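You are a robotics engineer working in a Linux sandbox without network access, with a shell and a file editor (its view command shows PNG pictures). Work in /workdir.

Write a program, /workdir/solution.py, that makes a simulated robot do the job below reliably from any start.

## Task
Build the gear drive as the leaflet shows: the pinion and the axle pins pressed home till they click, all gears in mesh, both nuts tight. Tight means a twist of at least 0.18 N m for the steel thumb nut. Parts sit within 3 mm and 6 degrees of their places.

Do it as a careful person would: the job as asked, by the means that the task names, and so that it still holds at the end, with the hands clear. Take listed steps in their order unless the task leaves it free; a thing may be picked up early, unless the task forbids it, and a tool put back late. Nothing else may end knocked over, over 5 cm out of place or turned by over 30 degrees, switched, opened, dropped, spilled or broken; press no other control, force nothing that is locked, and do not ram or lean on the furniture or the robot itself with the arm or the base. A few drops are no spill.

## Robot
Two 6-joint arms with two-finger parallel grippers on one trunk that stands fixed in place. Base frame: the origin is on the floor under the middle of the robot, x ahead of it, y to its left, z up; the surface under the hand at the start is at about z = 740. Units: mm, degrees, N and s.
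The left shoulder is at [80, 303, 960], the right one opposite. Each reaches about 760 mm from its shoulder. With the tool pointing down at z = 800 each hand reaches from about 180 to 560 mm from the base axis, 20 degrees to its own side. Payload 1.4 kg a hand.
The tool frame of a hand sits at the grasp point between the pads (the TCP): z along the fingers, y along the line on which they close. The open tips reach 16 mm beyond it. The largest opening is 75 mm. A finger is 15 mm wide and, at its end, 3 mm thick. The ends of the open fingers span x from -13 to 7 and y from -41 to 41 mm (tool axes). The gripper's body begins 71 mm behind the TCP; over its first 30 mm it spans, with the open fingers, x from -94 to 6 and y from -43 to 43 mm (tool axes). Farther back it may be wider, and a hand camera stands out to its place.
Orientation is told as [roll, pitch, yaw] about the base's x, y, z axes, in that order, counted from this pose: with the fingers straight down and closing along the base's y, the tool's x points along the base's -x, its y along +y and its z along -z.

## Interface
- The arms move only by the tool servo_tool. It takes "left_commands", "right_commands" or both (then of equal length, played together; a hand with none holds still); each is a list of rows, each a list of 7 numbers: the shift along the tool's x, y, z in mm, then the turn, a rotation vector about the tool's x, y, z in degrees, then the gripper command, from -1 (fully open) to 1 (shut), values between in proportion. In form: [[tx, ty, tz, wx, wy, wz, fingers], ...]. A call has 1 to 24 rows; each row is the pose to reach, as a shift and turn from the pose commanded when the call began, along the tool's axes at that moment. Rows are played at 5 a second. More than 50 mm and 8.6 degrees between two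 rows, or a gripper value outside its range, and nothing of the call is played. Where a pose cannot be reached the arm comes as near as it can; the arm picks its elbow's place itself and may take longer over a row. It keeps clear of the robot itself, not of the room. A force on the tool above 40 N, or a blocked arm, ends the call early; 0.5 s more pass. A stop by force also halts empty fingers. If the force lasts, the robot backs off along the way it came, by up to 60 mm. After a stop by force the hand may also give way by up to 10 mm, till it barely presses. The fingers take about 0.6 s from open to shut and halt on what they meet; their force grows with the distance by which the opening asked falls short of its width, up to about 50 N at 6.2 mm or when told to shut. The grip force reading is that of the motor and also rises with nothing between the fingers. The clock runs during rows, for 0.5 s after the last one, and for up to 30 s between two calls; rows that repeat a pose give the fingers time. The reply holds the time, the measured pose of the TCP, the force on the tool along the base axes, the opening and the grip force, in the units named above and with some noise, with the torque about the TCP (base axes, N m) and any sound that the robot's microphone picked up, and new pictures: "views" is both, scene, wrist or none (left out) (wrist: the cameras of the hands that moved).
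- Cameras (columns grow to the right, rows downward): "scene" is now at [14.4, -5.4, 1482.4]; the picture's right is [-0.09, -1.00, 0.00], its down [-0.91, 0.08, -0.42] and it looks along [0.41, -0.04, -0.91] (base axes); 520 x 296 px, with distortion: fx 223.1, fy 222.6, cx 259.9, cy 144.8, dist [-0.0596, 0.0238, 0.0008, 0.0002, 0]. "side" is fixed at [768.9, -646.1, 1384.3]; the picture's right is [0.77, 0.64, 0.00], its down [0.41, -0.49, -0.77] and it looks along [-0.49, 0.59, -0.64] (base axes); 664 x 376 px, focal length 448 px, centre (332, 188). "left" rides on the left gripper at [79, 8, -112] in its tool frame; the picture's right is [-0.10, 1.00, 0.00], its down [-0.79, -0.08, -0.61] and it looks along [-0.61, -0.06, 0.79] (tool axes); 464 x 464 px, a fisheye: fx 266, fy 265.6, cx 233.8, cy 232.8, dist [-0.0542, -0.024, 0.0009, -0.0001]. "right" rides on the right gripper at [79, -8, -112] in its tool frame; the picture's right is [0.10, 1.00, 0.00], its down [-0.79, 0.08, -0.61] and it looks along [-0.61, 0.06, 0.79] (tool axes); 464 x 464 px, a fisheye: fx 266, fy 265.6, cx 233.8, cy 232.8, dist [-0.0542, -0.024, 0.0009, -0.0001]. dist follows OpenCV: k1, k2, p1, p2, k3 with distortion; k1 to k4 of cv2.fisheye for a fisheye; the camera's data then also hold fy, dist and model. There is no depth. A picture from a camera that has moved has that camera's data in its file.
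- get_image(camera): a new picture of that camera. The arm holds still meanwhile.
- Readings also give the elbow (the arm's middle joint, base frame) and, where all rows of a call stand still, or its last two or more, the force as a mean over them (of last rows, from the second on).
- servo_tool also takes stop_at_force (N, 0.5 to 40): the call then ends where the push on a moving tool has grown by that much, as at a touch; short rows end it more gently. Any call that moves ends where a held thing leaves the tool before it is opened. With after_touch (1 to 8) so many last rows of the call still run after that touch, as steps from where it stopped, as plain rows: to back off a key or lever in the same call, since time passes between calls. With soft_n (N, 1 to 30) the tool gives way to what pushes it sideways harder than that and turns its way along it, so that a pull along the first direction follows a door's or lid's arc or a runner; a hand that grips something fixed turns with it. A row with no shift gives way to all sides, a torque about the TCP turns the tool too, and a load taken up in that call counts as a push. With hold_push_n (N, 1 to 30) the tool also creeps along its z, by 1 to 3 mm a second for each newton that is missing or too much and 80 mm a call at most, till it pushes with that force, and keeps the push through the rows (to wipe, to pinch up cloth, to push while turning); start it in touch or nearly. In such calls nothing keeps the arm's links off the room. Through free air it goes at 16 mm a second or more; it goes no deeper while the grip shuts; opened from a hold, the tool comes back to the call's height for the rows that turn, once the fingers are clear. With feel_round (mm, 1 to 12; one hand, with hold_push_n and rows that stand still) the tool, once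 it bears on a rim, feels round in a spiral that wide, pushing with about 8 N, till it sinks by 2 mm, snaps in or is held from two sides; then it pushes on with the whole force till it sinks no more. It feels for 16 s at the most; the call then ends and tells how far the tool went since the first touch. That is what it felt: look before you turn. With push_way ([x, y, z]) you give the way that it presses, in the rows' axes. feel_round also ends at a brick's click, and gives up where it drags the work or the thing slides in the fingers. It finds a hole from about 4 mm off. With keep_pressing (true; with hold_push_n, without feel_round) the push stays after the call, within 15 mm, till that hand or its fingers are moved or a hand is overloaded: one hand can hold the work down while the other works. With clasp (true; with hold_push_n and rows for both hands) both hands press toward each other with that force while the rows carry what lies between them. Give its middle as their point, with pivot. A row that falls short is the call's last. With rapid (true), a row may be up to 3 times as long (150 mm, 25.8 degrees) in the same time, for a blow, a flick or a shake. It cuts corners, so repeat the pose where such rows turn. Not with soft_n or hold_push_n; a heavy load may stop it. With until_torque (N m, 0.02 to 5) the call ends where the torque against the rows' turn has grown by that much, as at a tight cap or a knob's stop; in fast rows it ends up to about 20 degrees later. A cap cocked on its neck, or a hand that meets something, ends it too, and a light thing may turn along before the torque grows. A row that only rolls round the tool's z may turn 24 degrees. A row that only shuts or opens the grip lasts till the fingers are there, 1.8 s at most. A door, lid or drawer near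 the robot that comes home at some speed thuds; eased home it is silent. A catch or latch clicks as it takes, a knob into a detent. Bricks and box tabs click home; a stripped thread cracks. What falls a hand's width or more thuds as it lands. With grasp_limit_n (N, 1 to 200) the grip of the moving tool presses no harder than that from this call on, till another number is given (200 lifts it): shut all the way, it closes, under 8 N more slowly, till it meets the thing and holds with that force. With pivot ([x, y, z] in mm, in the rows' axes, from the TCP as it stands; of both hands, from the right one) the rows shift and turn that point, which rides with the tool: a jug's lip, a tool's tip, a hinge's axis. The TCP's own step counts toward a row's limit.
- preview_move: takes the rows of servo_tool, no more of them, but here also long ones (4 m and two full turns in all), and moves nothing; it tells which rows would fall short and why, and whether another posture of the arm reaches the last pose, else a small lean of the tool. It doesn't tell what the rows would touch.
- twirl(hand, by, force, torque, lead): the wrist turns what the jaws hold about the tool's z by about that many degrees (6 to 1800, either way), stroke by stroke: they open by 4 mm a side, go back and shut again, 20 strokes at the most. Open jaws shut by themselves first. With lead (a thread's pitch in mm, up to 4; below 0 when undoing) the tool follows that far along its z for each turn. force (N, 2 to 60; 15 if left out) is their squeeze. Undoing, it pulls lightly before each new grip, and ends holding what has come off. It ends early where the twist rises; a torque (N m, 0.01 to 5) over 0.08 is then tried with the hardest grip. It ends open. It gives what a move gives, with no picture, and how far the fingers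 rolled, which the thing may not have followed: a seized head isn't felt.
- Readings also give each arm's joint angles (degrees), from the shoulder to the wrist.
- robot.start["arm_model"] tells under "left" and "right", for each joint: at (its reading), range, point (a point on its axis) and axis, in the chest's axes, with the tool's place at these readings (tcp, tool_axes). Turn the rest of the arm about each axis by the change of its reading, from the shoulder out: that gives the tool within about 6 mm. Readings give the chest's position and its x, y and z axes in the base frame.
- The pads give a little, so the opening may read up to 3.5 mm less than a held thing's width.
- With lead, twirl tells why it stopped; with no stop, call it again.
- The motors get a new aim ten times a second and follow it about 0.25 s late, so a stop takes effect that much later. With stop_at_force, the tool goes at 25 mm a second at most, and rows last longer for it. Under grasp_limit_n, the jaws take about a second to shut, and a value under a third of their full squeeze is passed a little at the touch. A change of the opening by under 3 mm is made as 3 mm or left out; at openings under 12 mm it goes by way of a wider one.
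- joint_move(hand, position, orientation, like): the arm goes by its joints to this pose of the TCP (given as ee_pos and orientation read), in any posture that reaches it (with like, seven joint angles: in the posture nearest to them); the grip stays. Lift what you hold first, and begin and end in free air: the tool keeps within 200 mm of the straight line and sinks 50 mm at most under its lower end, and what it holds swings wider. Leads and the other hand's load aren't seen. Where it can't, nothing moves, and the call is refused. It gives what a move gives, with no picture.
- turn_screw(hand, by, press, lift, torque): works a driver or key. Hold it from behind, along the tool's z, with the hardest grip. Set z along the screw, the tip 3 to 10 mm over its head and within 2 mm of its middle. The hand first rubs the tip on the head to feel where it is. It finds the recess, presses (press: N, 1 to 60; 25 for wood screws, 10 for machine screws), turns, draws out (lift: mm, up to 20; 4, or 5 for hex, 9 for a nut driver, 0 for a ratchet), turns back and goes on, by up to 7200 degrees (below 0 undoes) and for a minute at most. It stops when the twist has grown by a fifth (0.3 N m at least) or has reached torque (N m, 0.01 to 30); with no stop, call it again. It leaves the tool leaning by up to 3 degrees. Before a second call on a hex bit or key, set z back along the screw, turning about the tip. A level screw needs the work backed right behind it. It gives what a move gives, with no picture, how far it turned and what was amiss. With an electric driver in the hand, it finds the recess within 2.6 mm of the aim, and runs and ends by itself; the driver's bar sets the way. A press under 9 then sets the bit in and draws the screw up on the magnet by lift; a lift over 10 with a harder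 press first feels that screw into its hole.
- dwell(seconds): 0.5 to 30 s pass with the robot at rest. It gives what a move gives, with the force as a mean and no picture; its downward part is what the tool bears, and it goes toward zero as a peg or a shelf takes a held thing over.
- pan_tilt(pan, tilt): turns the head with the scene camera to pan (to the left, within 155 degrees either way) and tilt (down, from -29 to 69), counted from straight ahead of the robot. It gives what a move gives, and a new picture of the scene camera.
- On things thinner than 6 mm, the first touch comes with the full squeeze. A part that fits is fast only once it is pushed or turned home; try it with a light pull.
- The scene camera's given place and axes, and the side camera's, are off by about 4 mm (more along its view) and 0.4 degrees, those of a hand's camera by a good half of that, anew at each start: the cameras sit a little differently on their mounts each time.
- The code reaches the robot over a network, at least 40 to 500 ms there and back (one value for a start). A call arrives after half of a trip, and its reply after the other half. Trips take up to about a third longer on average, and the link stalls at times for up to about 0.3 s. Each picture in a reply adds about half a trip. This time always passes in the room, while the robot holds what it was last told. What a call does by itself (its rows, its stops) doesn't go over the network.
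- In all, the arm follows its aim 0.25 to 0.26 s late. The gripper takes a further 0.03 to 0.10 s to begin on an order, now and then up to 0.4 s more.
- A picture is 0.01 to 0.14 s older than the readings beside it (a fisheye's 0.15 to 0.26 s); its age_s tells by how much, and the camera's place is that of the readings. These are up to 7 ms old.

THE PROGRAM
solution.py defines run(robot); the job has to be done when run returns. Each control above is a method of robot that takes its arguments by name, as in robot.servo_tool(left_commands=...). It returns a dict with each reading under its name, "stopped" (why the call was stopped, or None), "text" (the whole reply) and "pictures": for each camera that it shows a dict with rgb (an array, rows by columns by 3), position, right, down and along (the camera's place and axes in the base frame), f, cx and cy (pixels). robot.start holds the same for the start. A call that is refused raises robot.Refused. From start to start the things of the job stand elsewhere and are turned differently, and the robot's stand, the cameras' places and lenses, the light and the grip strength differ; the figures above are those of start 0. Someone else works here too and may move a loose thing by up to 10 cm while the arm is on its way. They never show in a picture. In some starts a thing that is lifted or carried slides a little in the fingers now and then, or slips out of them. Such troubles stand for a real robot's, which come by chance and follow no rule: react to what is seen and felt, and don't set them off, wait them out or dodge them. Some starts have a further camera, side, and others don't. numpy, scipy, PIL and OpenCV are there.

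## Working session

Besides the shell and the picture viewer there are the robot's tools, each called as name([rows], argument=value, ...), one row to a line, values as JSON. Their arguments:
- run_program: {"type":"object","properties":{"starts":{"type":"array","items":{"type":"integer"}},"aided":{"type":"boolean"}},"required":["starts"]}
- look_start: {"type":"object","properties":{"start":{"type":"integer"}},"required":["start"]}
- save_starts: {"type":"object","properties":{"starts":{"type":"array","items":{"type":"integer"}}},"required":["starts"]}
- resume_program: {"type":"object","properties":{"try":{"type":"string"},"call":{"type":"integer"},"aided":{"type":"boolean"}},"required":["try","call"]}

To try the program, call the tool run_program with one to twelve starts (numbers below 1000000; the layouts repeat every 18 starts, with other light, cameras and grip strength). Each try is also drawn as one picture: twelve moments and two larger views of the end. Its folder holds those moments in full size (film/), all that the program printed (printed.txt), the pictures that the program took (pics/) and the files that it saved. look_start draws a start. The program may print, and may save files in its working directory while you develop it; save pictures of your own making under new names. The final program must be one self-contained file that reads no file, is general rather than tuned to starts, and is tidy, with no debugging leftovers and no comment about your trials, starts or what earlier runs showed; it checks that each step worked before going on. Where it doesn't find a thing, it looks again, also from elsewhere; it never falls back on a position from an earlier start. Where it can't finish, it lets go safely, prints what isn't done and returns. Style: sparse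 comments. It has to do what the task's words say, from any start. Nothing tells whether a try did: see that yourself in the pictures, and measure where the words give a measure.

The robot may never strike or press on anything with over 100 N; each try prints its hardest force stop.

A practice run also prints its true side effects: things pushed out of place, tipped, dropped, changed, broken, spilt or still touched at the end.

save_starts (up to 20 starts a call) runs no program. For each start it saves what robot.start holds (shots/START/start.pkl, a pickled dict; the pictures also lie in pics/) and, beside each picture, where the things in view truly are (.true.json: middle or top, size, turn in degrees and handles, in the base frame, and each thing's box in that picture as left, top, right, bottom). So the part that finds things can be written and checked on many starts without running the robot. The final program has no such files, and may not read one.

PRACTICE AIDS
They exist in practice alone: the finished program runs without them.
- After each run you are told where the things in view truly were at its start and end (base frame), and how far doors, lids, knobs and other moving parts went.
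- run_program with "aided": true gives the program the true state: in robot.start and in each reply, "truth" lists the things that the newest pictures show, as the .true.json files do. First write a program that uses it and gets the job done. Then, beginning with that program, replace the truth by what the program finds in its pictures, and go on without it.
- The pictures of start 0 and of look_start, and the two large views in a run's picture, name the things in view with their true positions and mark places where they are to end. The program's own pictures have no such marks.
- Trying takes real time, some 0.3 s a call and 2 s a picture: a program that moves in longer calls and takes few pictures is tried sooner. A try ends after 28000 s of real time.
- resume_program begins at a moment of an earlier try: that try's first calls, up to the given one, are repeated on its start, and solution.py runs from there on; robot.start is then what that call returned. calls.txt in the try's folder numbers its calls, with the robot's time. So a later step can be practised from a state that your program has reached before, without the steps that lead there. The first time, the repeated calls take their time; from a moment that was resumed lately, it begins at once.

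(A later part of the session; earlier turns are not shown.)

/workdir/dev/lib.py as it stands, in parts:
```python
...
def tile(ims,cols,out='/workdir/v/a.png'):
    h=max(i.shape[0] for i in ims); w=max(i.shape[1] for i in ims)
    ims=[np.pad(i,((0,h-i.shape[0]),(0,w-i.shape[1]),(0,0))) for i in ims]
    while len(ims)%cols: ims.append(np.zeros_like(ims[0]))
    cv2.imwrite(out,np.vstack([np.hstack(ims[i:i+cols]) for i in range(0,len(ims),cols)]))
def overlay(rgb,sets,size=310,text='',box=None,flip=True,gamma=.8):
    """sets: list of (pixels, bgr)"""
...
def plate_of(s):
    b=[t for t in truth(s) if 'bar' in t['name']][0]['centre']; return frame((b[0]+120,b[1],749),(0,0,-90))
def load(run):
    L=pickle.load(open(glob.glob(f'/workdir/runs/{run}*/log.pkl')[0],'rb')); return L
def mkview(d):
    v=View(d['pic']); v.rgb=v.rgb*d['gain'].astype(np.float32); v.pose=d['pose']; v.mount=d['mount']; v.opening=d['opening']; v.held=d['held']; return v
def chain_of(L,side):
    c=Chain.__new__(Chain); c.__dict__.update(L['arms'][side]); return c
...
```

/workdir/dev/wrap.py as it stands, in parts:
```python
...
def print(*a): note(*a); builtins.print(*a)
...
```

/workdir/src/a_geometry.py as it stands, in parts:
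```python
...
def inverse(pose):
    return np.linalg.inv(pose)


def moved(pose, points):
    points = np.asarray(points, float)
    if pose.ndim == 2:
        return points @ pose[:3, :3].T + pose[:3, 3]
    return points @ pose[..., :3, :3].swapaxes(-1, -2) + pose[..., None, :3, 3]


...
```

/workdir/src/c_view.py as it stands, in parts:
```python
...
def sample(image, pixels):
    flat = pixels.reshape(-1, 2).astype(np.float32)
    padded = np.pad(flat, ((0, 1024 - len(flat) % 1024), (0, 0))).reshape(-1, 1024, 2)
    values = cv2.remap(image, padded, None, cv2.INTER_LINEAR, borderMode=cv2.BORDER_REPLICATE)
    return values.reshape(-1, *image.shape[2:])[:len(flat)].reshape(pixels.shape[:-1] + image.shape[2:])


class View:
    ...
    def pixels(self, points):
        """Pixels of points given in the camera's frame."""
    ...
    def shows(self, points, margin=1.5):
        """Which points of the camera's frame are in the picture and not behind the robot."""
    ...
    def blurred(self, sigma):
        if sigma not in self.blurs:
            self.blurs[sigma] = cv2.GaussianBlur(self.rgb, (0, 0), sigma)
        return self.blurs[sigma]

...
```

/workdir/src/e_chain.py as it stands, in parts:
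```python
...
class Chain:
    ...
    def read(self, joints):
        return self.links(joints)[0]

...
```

View /workdir/v/a.png

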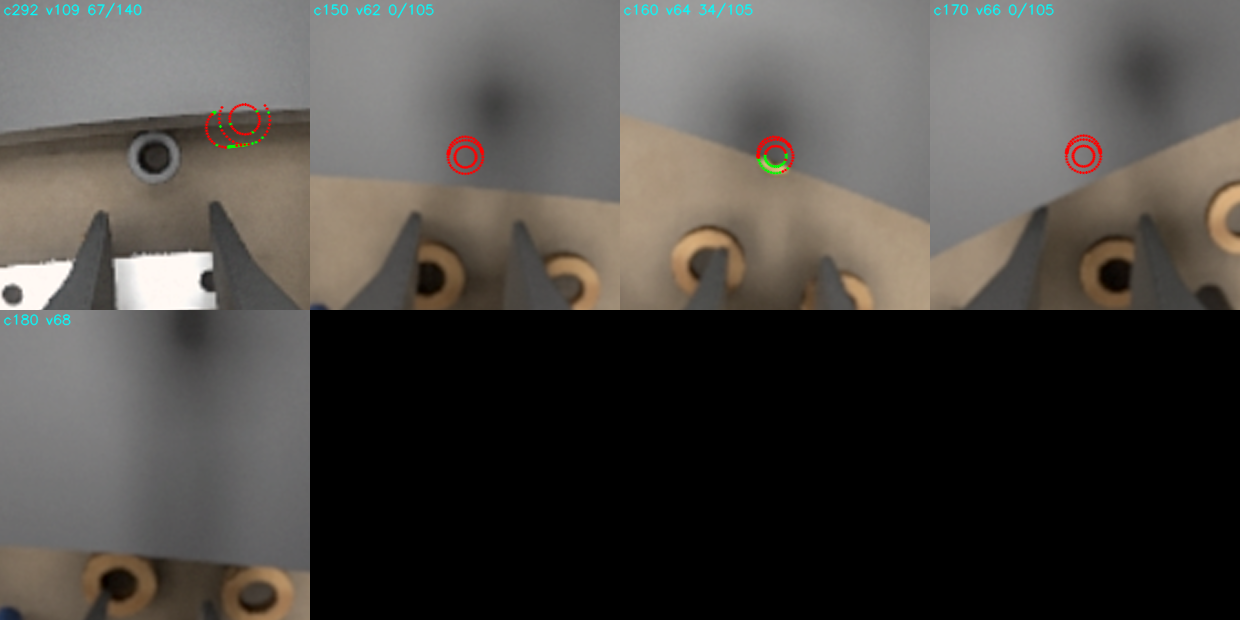

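```bash
cd /workdir; cat > /tmp/a.py <<'E'
exec(open('/workdir/dev/lib.py').read())
ims=[]
for run,s,ns in (('026_start0',0,(62,63,64,66,68,69)),('026_start5',5,(109,110))):
  L=load(run); P=plate_of(s)
  for n in ns:
    if n>=len(L['views']): continue
    d=L['views'][n]; v=mkview(d); C=P@v.pose; B=inverse(chain_of(L,d['side']).base)@v.pose
    sets=[]
    for (X,Z),col in (((156,857),(0,0,255)),((156,786),(255,0,0)),((156,749),(0,255,0))):
        pts=np.c_[np.full(120,X),np.linspace(-200,400,120),np.full(120,Z)]; sets.append((v.pixels(moved(inverse(C),pts)),col))
    print(n,C[:3,3],B[:3,3]); ims.append(overlay(v.rgb,sets,box=(232,232,232),text=f'v{n}',flip=False))
tile(ims,4)
E
python3 /tmp/a.py
```

```text
62 [136.22  95.61 995.45] [152.58  97.24 992.8 ]
63 [ 170.5   177.56 1037.83] [ 166.73  179.13 1036.4 ]
64 [147.45  79.63 997.31] [163.87  81.27 994.49]
66 [134.87 116.5  997.15] [151.21 118.11 994.55]
68 [107.01  94.34 978.47] [123.19  95.93 976.14]
69 [ 93.98  92.96 898.22] [109.25  94.68 896.05]
109 [172.45 141.18 984.27] [174.32 145.33 985.15]
```

View /workdir/v/a.png

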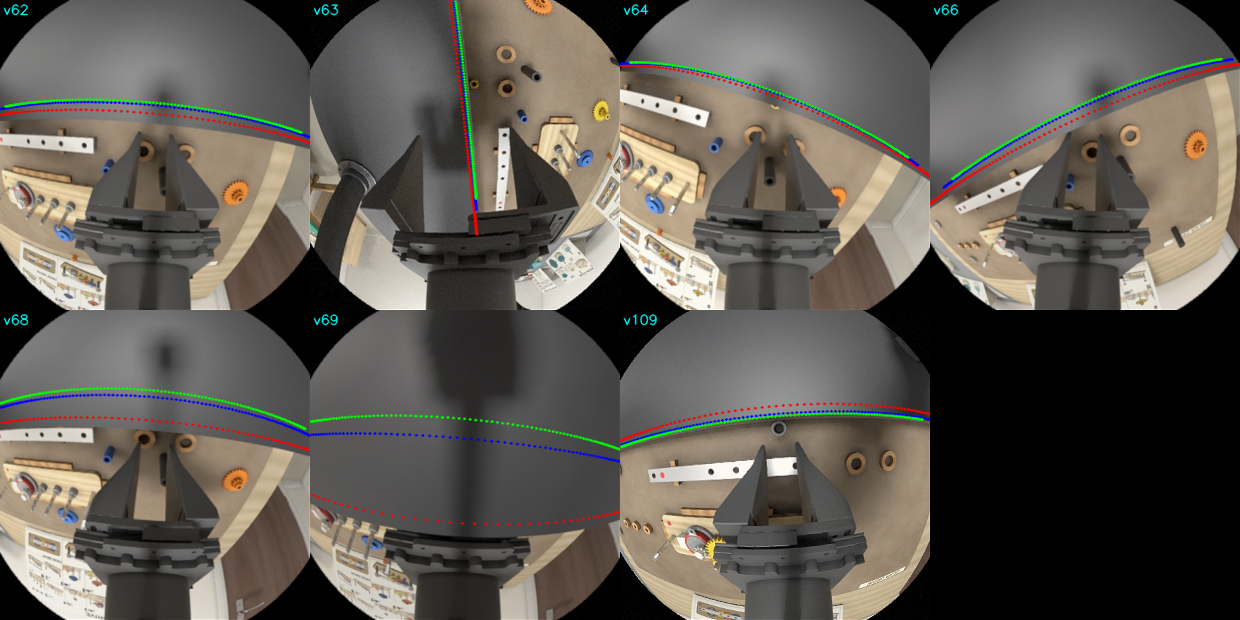

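```bash
cd /workdir; cat > /tmp/a.py <<'E'
exec(open('/workdir/dev/lib.py').read())
for run,s in (('026_start0',0),('026_start4',4),('026_start5',5),('026_start9',9),('026_start12',12),('015_start0',0),('013_start2',2),('013_start7',7)):
    try: L=load(run)
    except Exception: continue
    P=plate_of(s); pts=moved(inverse(P),np.array([(160,-150,860),(160,150,860.)])); cl,cr=chain_of(L,'left'),chain_of(L,'right')
    print(run,*[(moved(inverse(B),pts)-(160,0,860))[:,::2].ravel().round() for B in (cl.stand,cl.base,cr.base)])
L=load('026_start0'); P=plate_of(0); rows=[]
for n in (62,64,66,68,69):
    d=L['views'][n]; v=mkview(d); C=P@v.pose; g=v.blurred(1); w=(g[...,0]-g[...,2])/(g.sum(2)+1)
    for Y in (40,100,160):
        X=np.arange(140,185,.25); p=v.pixels(moved(inverse(C),np.c_[X,np.full(len(X),Y),np.full(len(X),857)])); ok=v.shows(moved(inverse(C),np.c_[X,np.full(len(X),Y),np.full(len(X),857)]))
        s=sample(np.float32(w),p); i=np.argmax(np.gradient(s)); 
        if ok[i] or n==69: rows.append((X[i],(X[i]-C[0,3])/(857-C[2,3])))
rows=np.array(rows); print(rows.T); print(np.polyfit(rows[:,1],rows[:,0],1))
E
python3 /tmp/a.py
```

```text
026_start0 [ 2. -4.  2. -4.] [-6.  0. -7. -1.] [15. -3. 15. -3.]
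026_start4 [ 5. -2. -1. -2.] [14.  0. 13. -0.] [-19.   2. -18.   0.]
026_start5 [ 8. -2.  4. -2.] [ 2.  1. -1.  1.] [-5. -0. -4. -1.]
026_start9 [13. -3.  9. -3.] [ 1.  1. -3. -0.] [-14.   2. -12.   2.]
026_start12 [ 0. -0.  0. -0.] [11. -1. 14. -3.] [ 3. -3.  3. -3.]
015_start0 [ 2. -3.  1. -3.] [-6.  1. -6. -1.] [15. -3. 14. -1.]
[[164.   181.5  164.   163.25 163.   163.   162.5  184.   162.5  179.25 165.   163.25 165.75 172.   166.75]
 [ -0.2   -0.33  -0.2   -0.11  -0.11  -0.11  -0.2   -0.35  -0.2   -0.59  -0.48  -0.46  -1.74  -1.89  -1.77]]
[ -1.58 167.06]
```

```bash
cd /workdir; ls; ls src dev; wc -l src/*; cat dev/build.sh; cat src/a_geometry.py
```

```text
dev
pics
runs
shots
solution.py
src
start0
v
dev:
build.sh
c1.py
c2.py
c3.py
c4.py
c5.py
cal.pkl
cal3.pkl
cl.py
core0.py
d1.py
e1.py
e2.py
e3.py
e4.py
e5.py
e6.py
err0.pkl
explore_base.py
geo0.py
kin0.py
ld.py
lg.sh
lib.py
n1.py
n2.py
n3.py
pl2.py
pl3.py
plans.py
res.sh
sheet.py
show.py
sl.py
sub.py
t1.py
t2.py
t3.py
t4.py
t5.py
t6.py
t7.py
t8.py
vf.py
vw.py
wrap.py
x1.py
x2.py
x3.py
x4.py
x5.py
x6.py
x7.py

src:
a_geometry.py
b_edges.py
c_view.py
d_shapes.py
e_chain.py
f_arm.py
g_room.py
h_find.py
i_bench.py
j_work.py
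k_job.py
l_run.py
  122 src/a_geometry.py
   80 src/b_edges.py
  201 src/c_view.py
  203 src/d_shapes.py
  134 src/e_chain.py
  196 src/f_arm.py
   53 src/g_room.py
  116 src/h_find.py
  220 src/i_bench.py
  348 src/j_work.py
  213 src/k_job.py
   17 src/l_run.py
 1903 total
#!/bin/bash
cd /workdir; cat src/[a-z]_*.py > solution.py; for f in "$@"; do cat dev/$f.py >> solution.py; done; python3 -c "import ast;ast.parse(open('solution.py').read())"
"""Builds the gear drive of the leaflet.

All places are in the frame of the base plate: x along it toward the red dot,
y away from the robot, z up from the mat. Lengths are in mm, joints in degrees.
"""
from contextlib import suppress
from dataclasses import dataclass, replace
from functools import cache, cached_property, partial

import cv2
import numpy as np
from scipy.spatial.transform import Rotation

UP = np.array([0.0, 0.0, 1.0])
FINGERS_DOWN = np.diag([-1.0, 1.0, -1.0, 1.0])
PAD = np.array([0.0, 0.0, 9.0])
PLINTH = np.array([(-80, -410, 786), (156, 410, 857.0)])


class Trouble(Exception):
    """A step did not work."""


# ---------------------------------------------------------------- geometry

def frame(at=(0, 0, 0), turn=(0, 0, 0)):
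    """Poses from places and rotation vectors in degrees, one or many."""
    at, turn = np.broadcast_arrays(np.array(at, float), np.array(turn, float))
    pose = np.tile(np.eye(4), at.shape[:-1] + (1, 1))
    turns = Rotation.from_rotvec(np.radians(turn).reshape(-1, 3)).as_matrix()
    pose[..., :3, :3] = turns.reshape(at.shape + (3,))
    pose[..., :3, 3] = at
    return pose


def twist(six):
    six = np.asarray(six, float)
    return frame(six[..., :3], six[..., 3:6])


def untwist(pose):
    turn = Rotation.from_matrix(pose[..., :3, :3].reshape(-1, 3, 3)).as_rotvec(degrees=True)
    return np.concatenate([pose[..., :3, 3], turn.reshape(pose.shape[:-2] + (3,))], -1)


def spin(degrees):
    return frame(turn=np.multiply.outer(degrees, UP))


def inverse(pose):
    return np.linalg.inv(pose)


def moved(pose, points):
    points = np.asarray(points, float)
    if pose.ndim == 2:
        return points @ pose[:3, :3].T + pose[:3, 3]
    return points @ pose[..., :3, :3].swapaxes(-1, -2) + pose[..., None, :3, 3]


def norm(vectors):
    return np.linalg.norm(vectors, axis=-1)


def unit(vectors):
    vectors = np.asarray(vectors, float)
    return vectors / (norm(vectors)[..., None] + 1e-12)


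def radial(degrees):
    angle = np.radians(degrees)
    return np.stack([np.cos(angle), np.sin(angle), 0 * angle], -1)


def heading(pose):
    return np.degrees(np.arctan2(pose[..., 1, 0], pose[..., 0, 0]))


def lean(pose):
    return np.degrees(np.arccos(np.clip(pose[..., 2, 2], -1, 1)))


def wrapped(degrees, period=360):
    return (degrees + period / 2) % period - period / 2


def hand_pose(at, yaw, tilt):
    """The hand with its camera behind it, looking toward yaw, and its fingers swung ahead by tilt."""
    return frame(at) @ spin(yaw) @ frame(turn=np.multiply.outer(tilt, (0, -1, 0))) @ FINGERS_DOWN


def hand_yaw(pose):
    return np.degrees(np.arctan2(-pose[..., 0, 1], pose[..., 1, 1]))


def raised(pose, height):
    return frame(np.multiply.outer(height, UP)) @ pose


def grid(*axes):
    return np.stack(np.meshgrid(*axes, indexing='ij'), -1).reshape(-1, len(axes)).astype(float)


def blocked(points, eye, cylinders):
    """Which points are hidden from the eye by upright cylinders (x, y, radius, foot, top)."""
    if not len(cylinders):
        return np.zeros(len(points), bool)
    x, y, radius, foot, top = np.asarray(cylinders, float).T
    ray = eye - points
    rise = np.where(abs(ray[:, 2:]) < 1e-6, 1e-6, ray[:, 2:])
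    a, b = (foot + 0.1 - points[:, 2:]) / rise, (top - 0.1 - points[:, 2:]) / rise
    enter, leave = np.maximum(np.minimum(a, b), 0), np.minimum(np.maximum(a, b), 1)
    off, way = points[:, None, :2] - np.c_[x, y], ray[:, None, :2]
    nearest = np.clip(-(off * way).sum(2) / ((way * way).sum(2) + 1e-9), enter, leave)
    return ((leave > enter) & (norm(off + nearest[..., None] * way) < radius - 0.1)).any(1)


def behind_plinth(points, eye):
    """Which points of the robot's frame are hidden from the eye by the slab that carries the arms."""
    ends = (PLINTH[:, None] - eye) / (points - eye + 1e-9)
    enter, leave = ends.min(0).max(-1), ends.max(0).min(-1)
    return (enter < leave) & (enter < 1) & (leave > 0)
```

```bash
cd /workdir; cat src/b_edges.py src/c_view.py
```

```text
# ---------------------------------------------------------------- edge models
# An edge point is a row of 12: place, tangent, outward way, and the colour step
# from outside to inside (zero where any step will do).

ANY = (0, 0, 0)
LIGHT = (0.45, 0.45, 0.45)
DARK = (-0.45, -0.45, -0.45)
PALE = (0, 1, 0)
GREY = (-1.3, -0.3, 1.8)
RED = (0.6, -0.9, 0)
YELLOW = (0.2, 0.6, -1)
ORANGE = (0.9, -0.3, -0.8)
BLUE = (-0.8, 0, 0.8)
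WOOD = (1.2, 0, -0.8)
TEAL = (-1.2, 0.4, 0.4)


def edge_rows(places, tangents, outward, step):
    places = np.asarray(places, float)
    return np.hstack([np.broadcast_to(np.asarray(a, float), places.shape)
                      for a in (places, tangents, outward, step)])


def arc(centre, radius, step=ANY, first=0, last=360, gap=1.2):
    count = max(5, int(radius * np.radians(last - first) / gap))
    out = radial(first + (np.arange(count) + 0.5) * (last - first) / count)
    return edge_rows(np.array(centre) + radius * out, np.cross(UP, out), out, step)


def line(a, b, outward, step=ANY, gap=2.0):
    a, b = np.array(a, float), np.array(b, float)
    count = max(1, int(norm(b - a) / gap))
    return edge_rows(a + np.outer((np.arange(count) + 0.5) / count, b - a), unit(b - a), outward, step)


def outline(corners, height, step=ANY, gap=2.0):
    """The edges along corners that run counterclockwise."""
    corners = np.c_[corners, np.full(len(corners), height)]
    ways = np.diff(corners, axis=0)
    counts = np.maximum(norm(ways) // gap, 1).astype(int)
    side = np.repeat(np.arange(len(ways)), counts)
    shares = (np.arange(len(side)) - (np.cumsum(counts) - counts)[side] + 0.5) / counts[side]
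    tangents = unit(ways)[side]
    return edge_rows(corners[side] + shares[:, None] * ways[side], tangents, np.cross(tangents, UP), step)


def facing(edges, eye):
    return ((eye - edges[:, :3]) * edges[:, 6:9]).sum(1) > 0


def top_rim(edges, eye, crease=LIGHT):
    """A top's outline: where its wall shows, it is only a crease."""
    edges[facing(edges, eye), 9:] = crease
    return edges


def flanks(centre, radius, foot, top, eye, step):
    way = eye[:2] - centre
    half = np.degrees(np.arccos(min(1, radius / norm(way))))
    middle = np.degrees(np.arctan2(way[1], way[0]))
    return np.vstack([line(np.r_[centre, foot] + radius * out, np.r_[centre, top] + radius * out, out, step, 1.2)
                      for out in radial(middle + np.array([-half, half]))])


def drum(centre, radius, foot, top, eye, step, crease=LIGHT):
    low = arc((*centre, foot), radius, step)
    return np.vstack([top_rim(arc((*centre, top), radius, step), eye, crease), low[facing(low, eye)],
                      flanks(centre, radius, foot, top, eye, step)])


def cog(teeth, radius, foot, top, eye, step):
    """A toothed wheel; ten teeth have a tooth on the x axis, more have a gap there."""
    profile = [(radius - 3.6, -2.0, 0), (radius, -0.6, 0), (radius, 0.6, 0), (radius - 3.6, 2.0, 0)]
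    corners = moved(spin((np.arange(teeth + 1) + 0.5 * (teeth > 10)) * 360 / teeth), profile).reshape(-1, 3)
    rim = outline(corners[:4 * teeth + 1, :2], top, step)
    low = rim - np.r_[(top - foot) * UP, np.zeros(9)]
    toward = (unit(low[:, :2]) * unit(eye[:2] - low[:, :2])).sum(1) > 0.5
    return np.vstack([top_rim(rim, eye), low[toward & facing(low, eye) & (norm(low[:, :2]) > radius - 1)]])


# ---------------------------------------------------------------- pictures

MAT_COLOUR = np.array([140, 121, 98], np.float32)


def finger_thickness(depth):
    return np.interp(depth, (0, 27, 60), (2.9, 7.9, 22.1))


def finger_back(depth):
    return -7.2 - 0.81 * depth


def finger_edges(opening):
    rows = []
    for s in (-1, 1):
        front = [(6.5, s * (opening / 2 + finger_thickness(d)), 16 - d) for d in (3, 27, 55)]
        back = [(finger_back(d), s * (opening / 2 + 0.06 + 0.034 * d), 16 - d) for d in (4, 55)]
        rows += [line(a, b, (0, s, 0), DARK) for a, b in zip(front, front[1:])]
        rows += [line(*back, (0, -s, 0), DARK, 3),
                 line((4, s * opening / 2, 16), (-5, s * opening / 2, 16), (0, -s, 0), DARK, 1.2),
                 line((6.5, s * (opening / 2 + 1), 16), (6.5, s * (opening / 2 + 2), 16), UP, DARK, 0.3)]
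    return np.vstack(rows)


def in_gripper(points, opening, margin):
    x, y, z = np.moveaxis(points, -1, 0)
    depth = np.clip(16 - z, 0, 60)
    side = abs(y) - opening / 2
    finger = ((z < 16 + margin) & (x < 7 + margin) & (x > finger_back(depth) - margin)
              & (side > -margin) & (side < finger_thickness(depth) + margin))
    return finger | ((z < -58) & (x < 10) & (abs(y) < 60))


def sample(image, pixels):
    flat = pixels.reshape(-1, 2).astype(np.float32)
    padded = np.pad(flat, ((0, 1024 - len(flat) % 1024), (0, 0))).reshape(-1, 1024, 2)
    values = cv2.remap(image, padded, None, cv2.INTER_LINEAR, borderMode=cv2.BORDER_REPLICATE)
    return values.reshape(-1, *image.shape[2:])[:len(flat)].reshape(pixels.shape[:-1] + image.shape[2:])


class View:
    """A picture with its lens, its pose and what the hand hides in it."""

    def __init__(self, picture):
        self.rgb = picture['rgb'].astype(np.float32)
        self.size = np.array(self.rgb.shape[1::-1])
        self.focal = np.array([picture['f'], picture.get('fy', picture['f'])])
        self.centre = np.array([picture['cx'], picture['cy']])
        self.fisheye = picture.get('model') == 'fisheye'
        self.dist = np.array(picture.get('dist', np.zeros(5)), float)
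        axes = np.array([picture['right'], picture['down'], picture['along']], float).T
        self.pose = frame(picture['position'], Rotation.from_matrix(axes).as_rotvec(degrees=True))
        self.on_robot = self.pose
        self.mount = None
        self.opening = 75.0
        self.held = []
        self.blurs = {}

    @cached_property
    def clear(self):
        """A picture that is 1 wherever the hand hides nothing, for a fisheye."""
        bent = (grid(*(np.arange(1.5, size, 4) for size in self.size)) - self.centre) / self.focal
        angles = np.linspace(0, 1.2, 60)
        radii = (self.pixels(radial(90 - np.degrees(angles))[:, [0, 2, 1]]) - self.centre)[:, 0] / self.focal[0]
        angles = np.interp(norm(bent), radii, angles)[:, None]
        seen = self.shows(300 * np.hstack([np.sin(angles) * unit(bent), np.cos(angles)]), 3)
        return cv2.resize(cv2.erode(np.float32(seen).reshape(self.size // 4).T, None), tuple(self.size))

    def pixels(self, points):
        """Pixels of points given in the camera's frame."""
        x, y, z = np.moveaxis(points, -1, 0)
        k = self.dist
        if self.fisheye:
            r = np.hypot(x, y) + 1e-9
            angle = np.minimum(np.arctan2(r, z), 1.3)
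            s = angle * angle
            scale = angle * (1 + s * (k[0] + s * (k[1] + s * (k[2] + s * k[3])))) / r
            return np.stack([x * scale, y * scale], -1) * self.focal + self.centre
        x, y = x / np.maximum(z, 1e-3), y / np.maximum(z, 1e-3)
        s = np.minimum(x * x + y * y, 4)
        scale = 1 + s * (k[0] + s * (k[1] + s * k[4]))
        bent = [x * scale + 2 * k[2] * x * y + k[3] * (s + 2 * x * x),
                y * scale + 2 * k[3] * x * y + k[2] * (s + 2 * y * y)]
        return np.stack(bent, -1) * self.focal + self.centre

    def shows(self, points, margin=1.5):
        """Which points of the camera's frame are in the picture and not behind the robot."""
        pixels = self.pixels(points)
        seen = ((pixels > 4) & (pixels < self.size - 5)).all(-1) & (points[..., 2] > 0)
        if self.fisheye:
            seen &= norm(pixels - self.centre) < 0.92 * self.focal[0]
        if self.mount is None:
            return seen
        near = points[seen]
        steps = np.minimum(np.arange(50, 190, 2.5), norm(near)[:, None] - 2)
        rays = moved(self.mount, unit(near)[:, None] * steps[..., None])
        free = ~in_gripper(rays, self.opening, margin).any(1)
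        free &= ~behind_plinth(moved(self.on_robot, near), self.on_robot[:3, 3])
        for pose, cylinders in self.held:
            to_part = inverse(pose) @ self.mount
            free &= ~blocked(moved(to_part, near), to_part[:3, 3], cylinders)
        seen[seen] = free
        return seen

    def blurred(self, sigma):
        if sigma not in self.blurs:
            self.blurs[sigma] = cv2.GaussianBlur(self.rgb, (0, 0), sigma)
        return self.blurs[sigma]

    def likeness(self, tint):
        """How well each pixel has this tint; a third number lets dark pixels count as well."""
        logs = np.log((self.blurred(0.7) + 8) / (MAT_COLOUR + 8))
        tints = logs[..., ::2] - logs[..., 1:2]
        tints /= np.maximum(1, 2 * norm(tints))[..., None]
        like = np.exp(-4 * (norm(tints - tint[:2]) / norm(tint[:2])) ** 2)
        if len(tint) > 2:
            like = np.maximum(0.7 * like * (logs[..., 1] < 0.2), np.clip((tint[2] - logs[..., 1]) / 0.4, 0, 1))
        return np.float32(like)

    def balance(self, mat_points):
        """Scales the colours so that the mat looks the same in every picture."""
        points = moved(inverse(self.pose), mat_points)
        colours = sample(self.blurred(1.0), self.pixels(points[self.shows(points, 5)])) + 1
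        if len(colours) >= 20:
            green = colours[:, 1:2]
            self.rgb = self.rgb * (MAT_COLOUR / np.median(colours / green, 0) / np.median(green)).astype(np.float32)
            self.blurs = {}


def probe(view, pixels, normals, steps, reach, span):
    """How far along each normal the best colour step lies, and how strong it is."""
    pace = max(0.5, span / 2)
    half = int(round(span / pace))
    count = int(np.ceil(reach / pace)) + 1 + half
    offsets = np.arange(-count, count + 1) * pace
    places = pixels[:, None] + offsets[:, None] * normals[:, None]
    profile = sample(view.blurred(max(0.8, span / 2)), places)
    change = profile[:, :-2 * half] - profile[:, 2 * half:]
    offsets = offsets[half + 1:-half - 1]
    score = np.where(steps.any(1)[:, None], (change * steps[:, None]).sum(2), 0.7 * norm(change))
    before, here, after = score[:, :-2], score[:, 1:-1], score[:, 2:]
    peaks = np.where((here >= before) & (here > after), np.maximum(here, 0), 0)
    best = np.argmax(np.sqrt(peaks) * np.exp(-0.5 * (offsets / reach) ** 2), 1)
    before, here, after = (a[np.arange(len(best)), best] for a in (before, peaks, after))
    between = np.clip(0.5 * (before - after) / np.minimum(before - 2 * here + after, -1e-6), -0.5, 0.5)
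    return offsets[best] + pace * between, here


@dataclass
class Fit:
    values: np.ndarray
    cov: np.ndarray
    edges: np.ndarray
    hits: np.ndarray

    @property
    def share(self):
        return self.hits.sum() / max(len(self.hits), 12)


def fit(view, model, place, cov, start=None, reach=None, margin=1.5):
    """Moves a model till its edges lie on the picture's.

    place(values) is the model's pose in the camera's frame; the values are
    expected near zero with covariance cov. One more unknown, the width that
    blur adds to every shape, is fitted along with them.
    """
    count = len(cov)
    values = np.r_[np.zeros(count) if start is None else start, 0.0]
    prior = np.diag(np.r_[np.zeros(count), 0.2 ** -2])
    prior[:count, :count] = np.linalg.inv(cov)
    nudges = np.vstack([np.zeros(count), 1e-3 * np.eye(count)])
    if reach is None:
        pose = place(values[:count])
        points = model(inverse(pose)[:3, 3], True)[:, :3]
        tried = view.pixels(moved(place(values[:count] + np.vstack([nudges[0], np.linalg.cholesky(cov).T])), points))
        reach = np.clip(2 * np.median(norm(norm(tried[1:] - tried[0]).T)), 3, 35)
    for reach in [*np.geomspace(reach, 2, 2 + int(2.2 * np.log(reach / 2))), 2]:
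        pose = place(values[:count])
        edges = model(inverse(pose)[:3, 3], reach > 5)
        edges = edges[view.shows(moved(pose, edges[:, :3]), margin)]
        if len(edges) < 6:
            return Fit(np.zeros(count), cov, edges, np.zeros(len(edges), bool))
        pixels, along, out = (view.pixels(moved(pose, edges[:, :3] + 0.1 * way))
                              for way in (0, edges[:, 3:6], edges[:, 6:9]))
        normals = unit(along - pixels)[:, ::-1] * (-1, 1)
        normals *= np.where(((out - pixels) * normals).sum(1) < 0, -1, 1)[:, None]
        shift, strength = probe(view, pixels, normals, edges[:, 9:], reach, np.clip(reach / 4, 1, 4))
        goal = (pixels * normals).sum(1) + shift
        trust = np.where(strength > 4, np.minimum(strength / 20, 1), 0)
        for scale in (0.7 * reach, 0.4 * reach, max(0.25 * reach, 0.5)):
            tried = (view.pixels(moved(place(values[:count] + nudges), edges[:, :3])) * normals).sum(2)
            miss = tried[0] + values[count] - goal
            slopes = np.c_[(tried[1:] - tried[0]).T / 1e-3, np.ones(len(miss))]
            weight = trust / (1 + (miss / scale) ** 2) ** 2 / (2 * scale) ** 2
            precision = slopes.T @ (slopes * weight[:, None]) + prior
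            values = values - np.linalg.solve(precision, slopes.T @ (weight * miss) + prior @ values)
    return Fit(values[:count], np.linalg.inv(precision)[:count, :count], edges, (trust > 0) & (abs(miss) < 0.8))
```

```bash
cd /workdir; cat src/d_shapes.py
```

```text
# ---------------------------------------------------------------- the things

DECK = 11.6
SOCKET_TOP = 25.5
SOCKETS = (-0.28, -36.88, -73.48)
RING = 50.25
RING_TOP = 19.7
SHAFT = -14.0
STUDS = (-114.05, 114.25)
STUD_TOP = 93.6
THREAD_TOP = 85.0
THREAD_PITCH = 1.25
MAT = grid(np.arange(-400, 401, 20), np.arange(-180, 191, 20), [0])
MAT = MAT[(abs(MAT[:, 0]) > 150) | (abs(MAT[:, 1]) > 65)]

# Log of red and of blue over green, less that of the mat.
TINTS = {LIGHT: (-0.125, 0.17), GREY: (-0.125, 0.17), DARK: (-0.11, 0.15, -0.4), RED: (0.42, 0.12),
         YELLOW: (0, -0.5), ORANGE: (0.32, -0.36), BLUE: (-0.31, 0.39), WOOD: (0.11, -0.17)}


@dataclass
class Grip:
    """Where a part is held: the fingertips stay above floor and first open by spare beyond its width.

    The pads' middle lies along the part's x axis by ahead, and past the part, as the camera looks, by beyond.
    """
    width: float
    floor: float
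    spare: float = 10
    yaws: tuple = tuple(range(0, 360, 15))
    cost: float = 0
    ahead: float = 0
    beyond: float = 0

    def hand(self, yaw, tilt):
        angle = np.radians(tilt)
        height = self.floor + 7 * (abs(np.cos(angle)) + abs(np.sin(angle)))
        middle = np.multiply.outer(height, UP) + (self.ahead, 0, 0) + self.beyond * radial(yaw)
        return hand_pose(middle, yaw, tilt) @ frame(-PAD)


class Shape:
    """What all things have: rest is the height at which they wait, feet the points that meet their mates."""
    keyed, teeth, rest = False, 0, 0
    feet = [(0, 0, 0)]


class Plate(Shape):
    name = 'base plate'
    cylinders = ([(x, 0, 8.8, DECK, SOCKET_TOP) for x in SOCKETS] + [(x, 0, 4, DECK, STUD_TOP) for x in STUDS])

    def edges(self, eye, coarse):
        rows = [arc((114.3, -28, DECK), 4.6, RED)]
        for s in (-1, 1):
            rows += [line((-118, 44.87 * s, DECK), (118, 44.87 * s, DECK), (0, s, 0), PALE, 3),
                     line((130 * s, -33, DECK), (130 * s, 33, DECK), (s, 0, 0), PALE, 3)]
        for k, corner in enumerate([(118, 33), (-118, 33), (-118, -33), (118, -33)]):
            rows.append(arc((*corner, DECK), 12, PALE, 90 * k, 90 * k + 90, 2.5))
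        rims = [arc((x, 0, SOCKET_TOP - 0.1), 8.8, GREY, gap=1.5) for x in SOCKETS]
        rims += [arc((RING, 0, RING_TOP), radius, GREY, 52, 308, 2) for radius in (30.73, 25.3)]
        rims[-1][:, 6:9] *= -1
        rims = np.vstack(rims)
        if coarse:
            rows.append(rims[~facing(rims, eye)])
        else:
            rows += [top_rim(rims, eye)] + [arc((x, 0, SOCKET_TOP - 0.1), 4.25, DARK, gap=1.5) for x in SOCKETS]
        edges = np.vstack(rows)
        return edges[~blocked(edges[:, :3], eye, self.cylinders)]


class Round(Shape):
    """A part that stands on its axis, as levels of (radius, foot, top, teeth).

    Its badge is a ring (inner radius, outer radius, heights) that shows its colour from above.
    """
    turns = np.arange(-90, 90, 0.5)

    def __init__(self, name, step, bore, levels, badge, *grips):
        self.name, self.step, self.bore, self.levels, self.badge = name, step, bore, levels, badge
        self.grips = [*grips, *(replace(grip, beyond=3.5, cost=grip.cost + 20) for grip in grips)]
        self.height = levels[-1][2]
        self.teeth = levels[0][3]
        self.cylinders = [(0, 0, radius, foot, top) for radius, foot, top, _ in levels]
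        self.solid = [(0, 0, radius - 3.7 * (teeth > 0), foot, top) for radius, foot, top, teeth in levels]

    def edges(self, eye, coarse):
        rows, crease = [], ANY if norm(eye) < 180 and self is not PINION else LIGHT
        for radius, foot, top, teeth in self.levels:
            if teeth == 10 and (coarse or norm(eye) > 220 if foot else coarse and norm(eye) < 180):
                continue
            if teeth and not coarse:
                rows.append(cog(teeth, radius, foot, top, eye, LIGHT if foot else self.step))
            else:
                rows.append(drum((0, 0), radius - 1.8 * (teeth > 0), foot, top, eye, self.step, crease))
        if self.bore:
            rows.append(arc((0, 0, self.height), self.bore, DARK, gap=0.8))
        edges = np.vstack(rows)
        edges = edges[~blocked(edges[:, :3], eye, self.solid)]
        before_itself = blocked(edges[:, :3], 2 * edges[:, :3] - eye, self.solid)
        edges[before_itself & (edges[:, 9:] == self.step).all(1), 9:] = ANY
        return edges[edges[:, 9:].any(1)] if coarse else edges

    def marks(self):
        """Points that tell its turn, each with the colour by which it stands out."""
        rows = [np.zeros((0, 6))]
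        for radius, foot, top, teeth in self.levels:
            for k in range(2 * teeth):
                colour = LIGHT if foot else np.add(LIGHT, self.step) / 2
                sign = (-1) ** (k + (teeth > 10))
                rows.append(np.r_[(radius - 1.6) * radial(k * 180 / teeth) + top * UP, sign * np.array(colour)])
        return np.vstack(rows)


class Nut(Round):
    """Its wall mirrors the room, so only its top shows."""

    def edges(self, eye, coarse):
        return np.vstack([arc((0, 0, self.height), self.levels[-1][0], GREY if coarse else ANY),
                          arc((0, 0, self.height), self.bore, ANY, gap=0.8)])


class Pin(Round):
    """A polished pin with a chamfered top, with or without the wooden holder in which it stands."""

    def edges(self, eye, coarse):
        radius, foot, top, _ = self.levels[-1]
        rows = [arc((0, 0, top), 2.85, GREY if coarse else ANY, gap=0.5)]
        if foot:
            holder = drum((0, 0), self.levels[0][0], 0, foot, eye, WOOD)
            rows += [holder[facing(holder, eye) <= (holder[:, 2] == foot)], arc((0, 0, foot), 4.3, -np.array(WOOD))]
        elif not coarse:
            rows.append(flanks((0, 0), radius, 2, top - 2, eye, ANY)[::2])
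        edges = np.vstack(rows)
        return edges[(edges[:, 2] == top) | ~blocked(edges[:, :3], eye, self.solid)]


class Motor(Shape):
    """Its x axis points to the terminal block."""
    name, step, keyed, height, badge = 'motor', RED, True, 36, (19, 25, 20.3)
    turns = np.arange(0, 360, 3)
    grips = [Grip(67.2, 10, 7.8, (0, 180)), Grip(5.7, 24, cost=60, ahead=SHAFT)]
    cylinders = [(0, 0, 24.5, 0, 20.3), (SHAFT, 0, 2.85, 20, 36), (0, 27.5, 6, 19.6, 20.5), (0, -27.5, 6, 19.6, 20.5)]
    cylinders += [(x, y, radius, 4, top) for x, radius, top in ((26, 7, 19.8), (34, 6.5, 19.2), (43, 4.5, 13))
                  for y in (-6, 6)]

    def edges(self, eye, coarse):
        rim = drum((0, 0), 24.57, 3, 20.3, eye, RED)
        side = abs(np.degrees(np.arctan2(rim[:, 1], rim[:, 0])))
        rows = [rim[(side > 36) & (abs(side - 90) > 22) & (rim[:, 2] > 3)], arc((0, 0, 20.7), 19.57, -np.array(RED)),
                line((40, -11.9, 19.26), (40, 11.9, 19.26), (1, 0, 0), LIGHT, 1.2)]
        for s in (-1, 1):
            rows += [line((24, 13.52 * s, 19.9), (30, 13.52 * s, 19.9), (0, s, 0), LIGHT, 1.2),
                     line((31, 11.9 * s, 19.26), (40, 11.9 * s, 19.26), (0, s, 0), LIGHT, 1.2),
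                     outline(s * np.array([(8, 24), (4.3, 33.6), (-4.3, 33.6), (-8, 24)]), 20.6, ANY, 1.5)]
        if not coarse:
            rows += [arc((SHAFT, 0, 36), 2.85, LIGHT), arc((SHAFT, 0, 22.4), 5.27, TEAL)]
        edges = np.vstack(rows)
        return edges[~blocked(edges[:, :3], eye, self.cylinders[:2])]

    def marks(self):
        block = [(x, y, 19.5, *np.add(LIGHT, GREY)) for x in (28, 33, 38) for y in (-8, 0, 8)]
        return np.array(block + [(SHAFT + x, y, 22.4, *TEAL) for x, y, _ in 4 * radial(np.arange(0, 360, 45))])


class Bar(Shape):
    """Its x axis points to the red dot."""
    name, step, keyed, height = 'bridge bar', GREY, True, 6
    turns = np.array([0, 180])
    feet = [(x, 0, 0) for x in STUDS]
    cylinders = [(x, 0, 11.3, 0, 6) for x in np.linspace(-117, 117, 24)]

    def __init__(self, rest):
        self.rest, self.grips = rest, [Grip(22.4, max(-4, 2.2 - rest), 12, (0, 180))]

    def edges(self, eye, coarse):
        corners = [(128.3, -11.25), (128.3, 11.25), (-128.3, 11.25), (-128.3, -11.25), (128.3, -11.25)]
        rows = [outline(corners, 6, GREY if coarse else ANY, 2.5), arc((92.2, 0, 6), 4.7, RED)]
        return np.vstack(rows + [arc((x, 0, 6), 4.27, ANY) for x in STUDS + SOCKETS])

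    def marks(self):
        return np.array([(92.2 + x, y, 6, *RED) for x, y, _ in 2.5 * radial(np.arange(0, 360, 45))])


MOTOR = Motor()
BAR = Bar(12.2)
PINION = Round('pinion', LIGHT, 0, [(11.5, 0, 10.8, 10), (6.9, 10.8, 19, 0)], (0, 9, 14), Grip(13.8, 11.8, 7))
PIN = Pin('axle pin', GREY, 0, [(4, 0, 69, 0)], (0, 3, 69), Grip(8, 46))
STOOD_PIN = Pin('axle pin', WOOD, 0, [(11.17, 0, 13, 0), (4, 13, 69, 0)], (5, 11, 13), Grip(8, 46))
HOLDER = Round('pin holder', WOOD, 4.3, [(11.17, 0, 13, 0)], (5, 11, 13))
SPACERS = [Round(f'{colour} spacer', step, 4.27, [(6.95, 0, height, 0)], (0, 7, height - 3),
                 Grip(13.9, max(3.5, height - 18)), Grip(13.9, height - 7, 7, cost=15))
           for colour, step, height in (('yellow', YELLOW, 12), ('orange', ORANGE, 20), ('blue', BLUE, 28))]
GEARS = [Round(f'{colour} gear', step, 4, [(27.4, 0, 5.8, 26), (11.2, 5.8, 15, 10), (6.9, 15, height, 0)],
               (8, 26, 6), Grip(13.8, floor, 7))
         for colour, step, height, floor in (('yellow', YELLOW, 32, 17.5), ('orange', ORANGE, 24, 15.8))]
GEARS.append(Round('blue gear', BLUE, 3.95, [(27.25, 0, 6, 26), (15.72, 15.3, 16, 0)], (8, 26, 6), Grip(31.4, 7.2)))
SLEEVE = Round('sleeve', DARK, 4.55, [(7.7, 0, 59, 0)], (0, 7.7, 3, 30, 57), Grip(15.4, 35), Grip(15.4, 14, cost=15))
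NUT = Nut('thumb nut', GREY, 4.1, [(8, 0, 4.6, 0), (13.66, 4.6, 11.5, 0)], (5, 13.5, 12), Grip(27, 3))
STAND = Round('wooden ring', WOOD, 0, [(17, 0, 13, 0)], (9, 15, 10))
PARTS = [MOTOR, BAR, *GEARS, *SPACERS, NUT, PINION, STOOD_PIN, SLEEVE, PIN, Bar(0)]
KIT = {shape.name: 1 for shape in PARTS} | {NUT.name: 2, PIN.name: 3, SLEEVE.name: 2}
```

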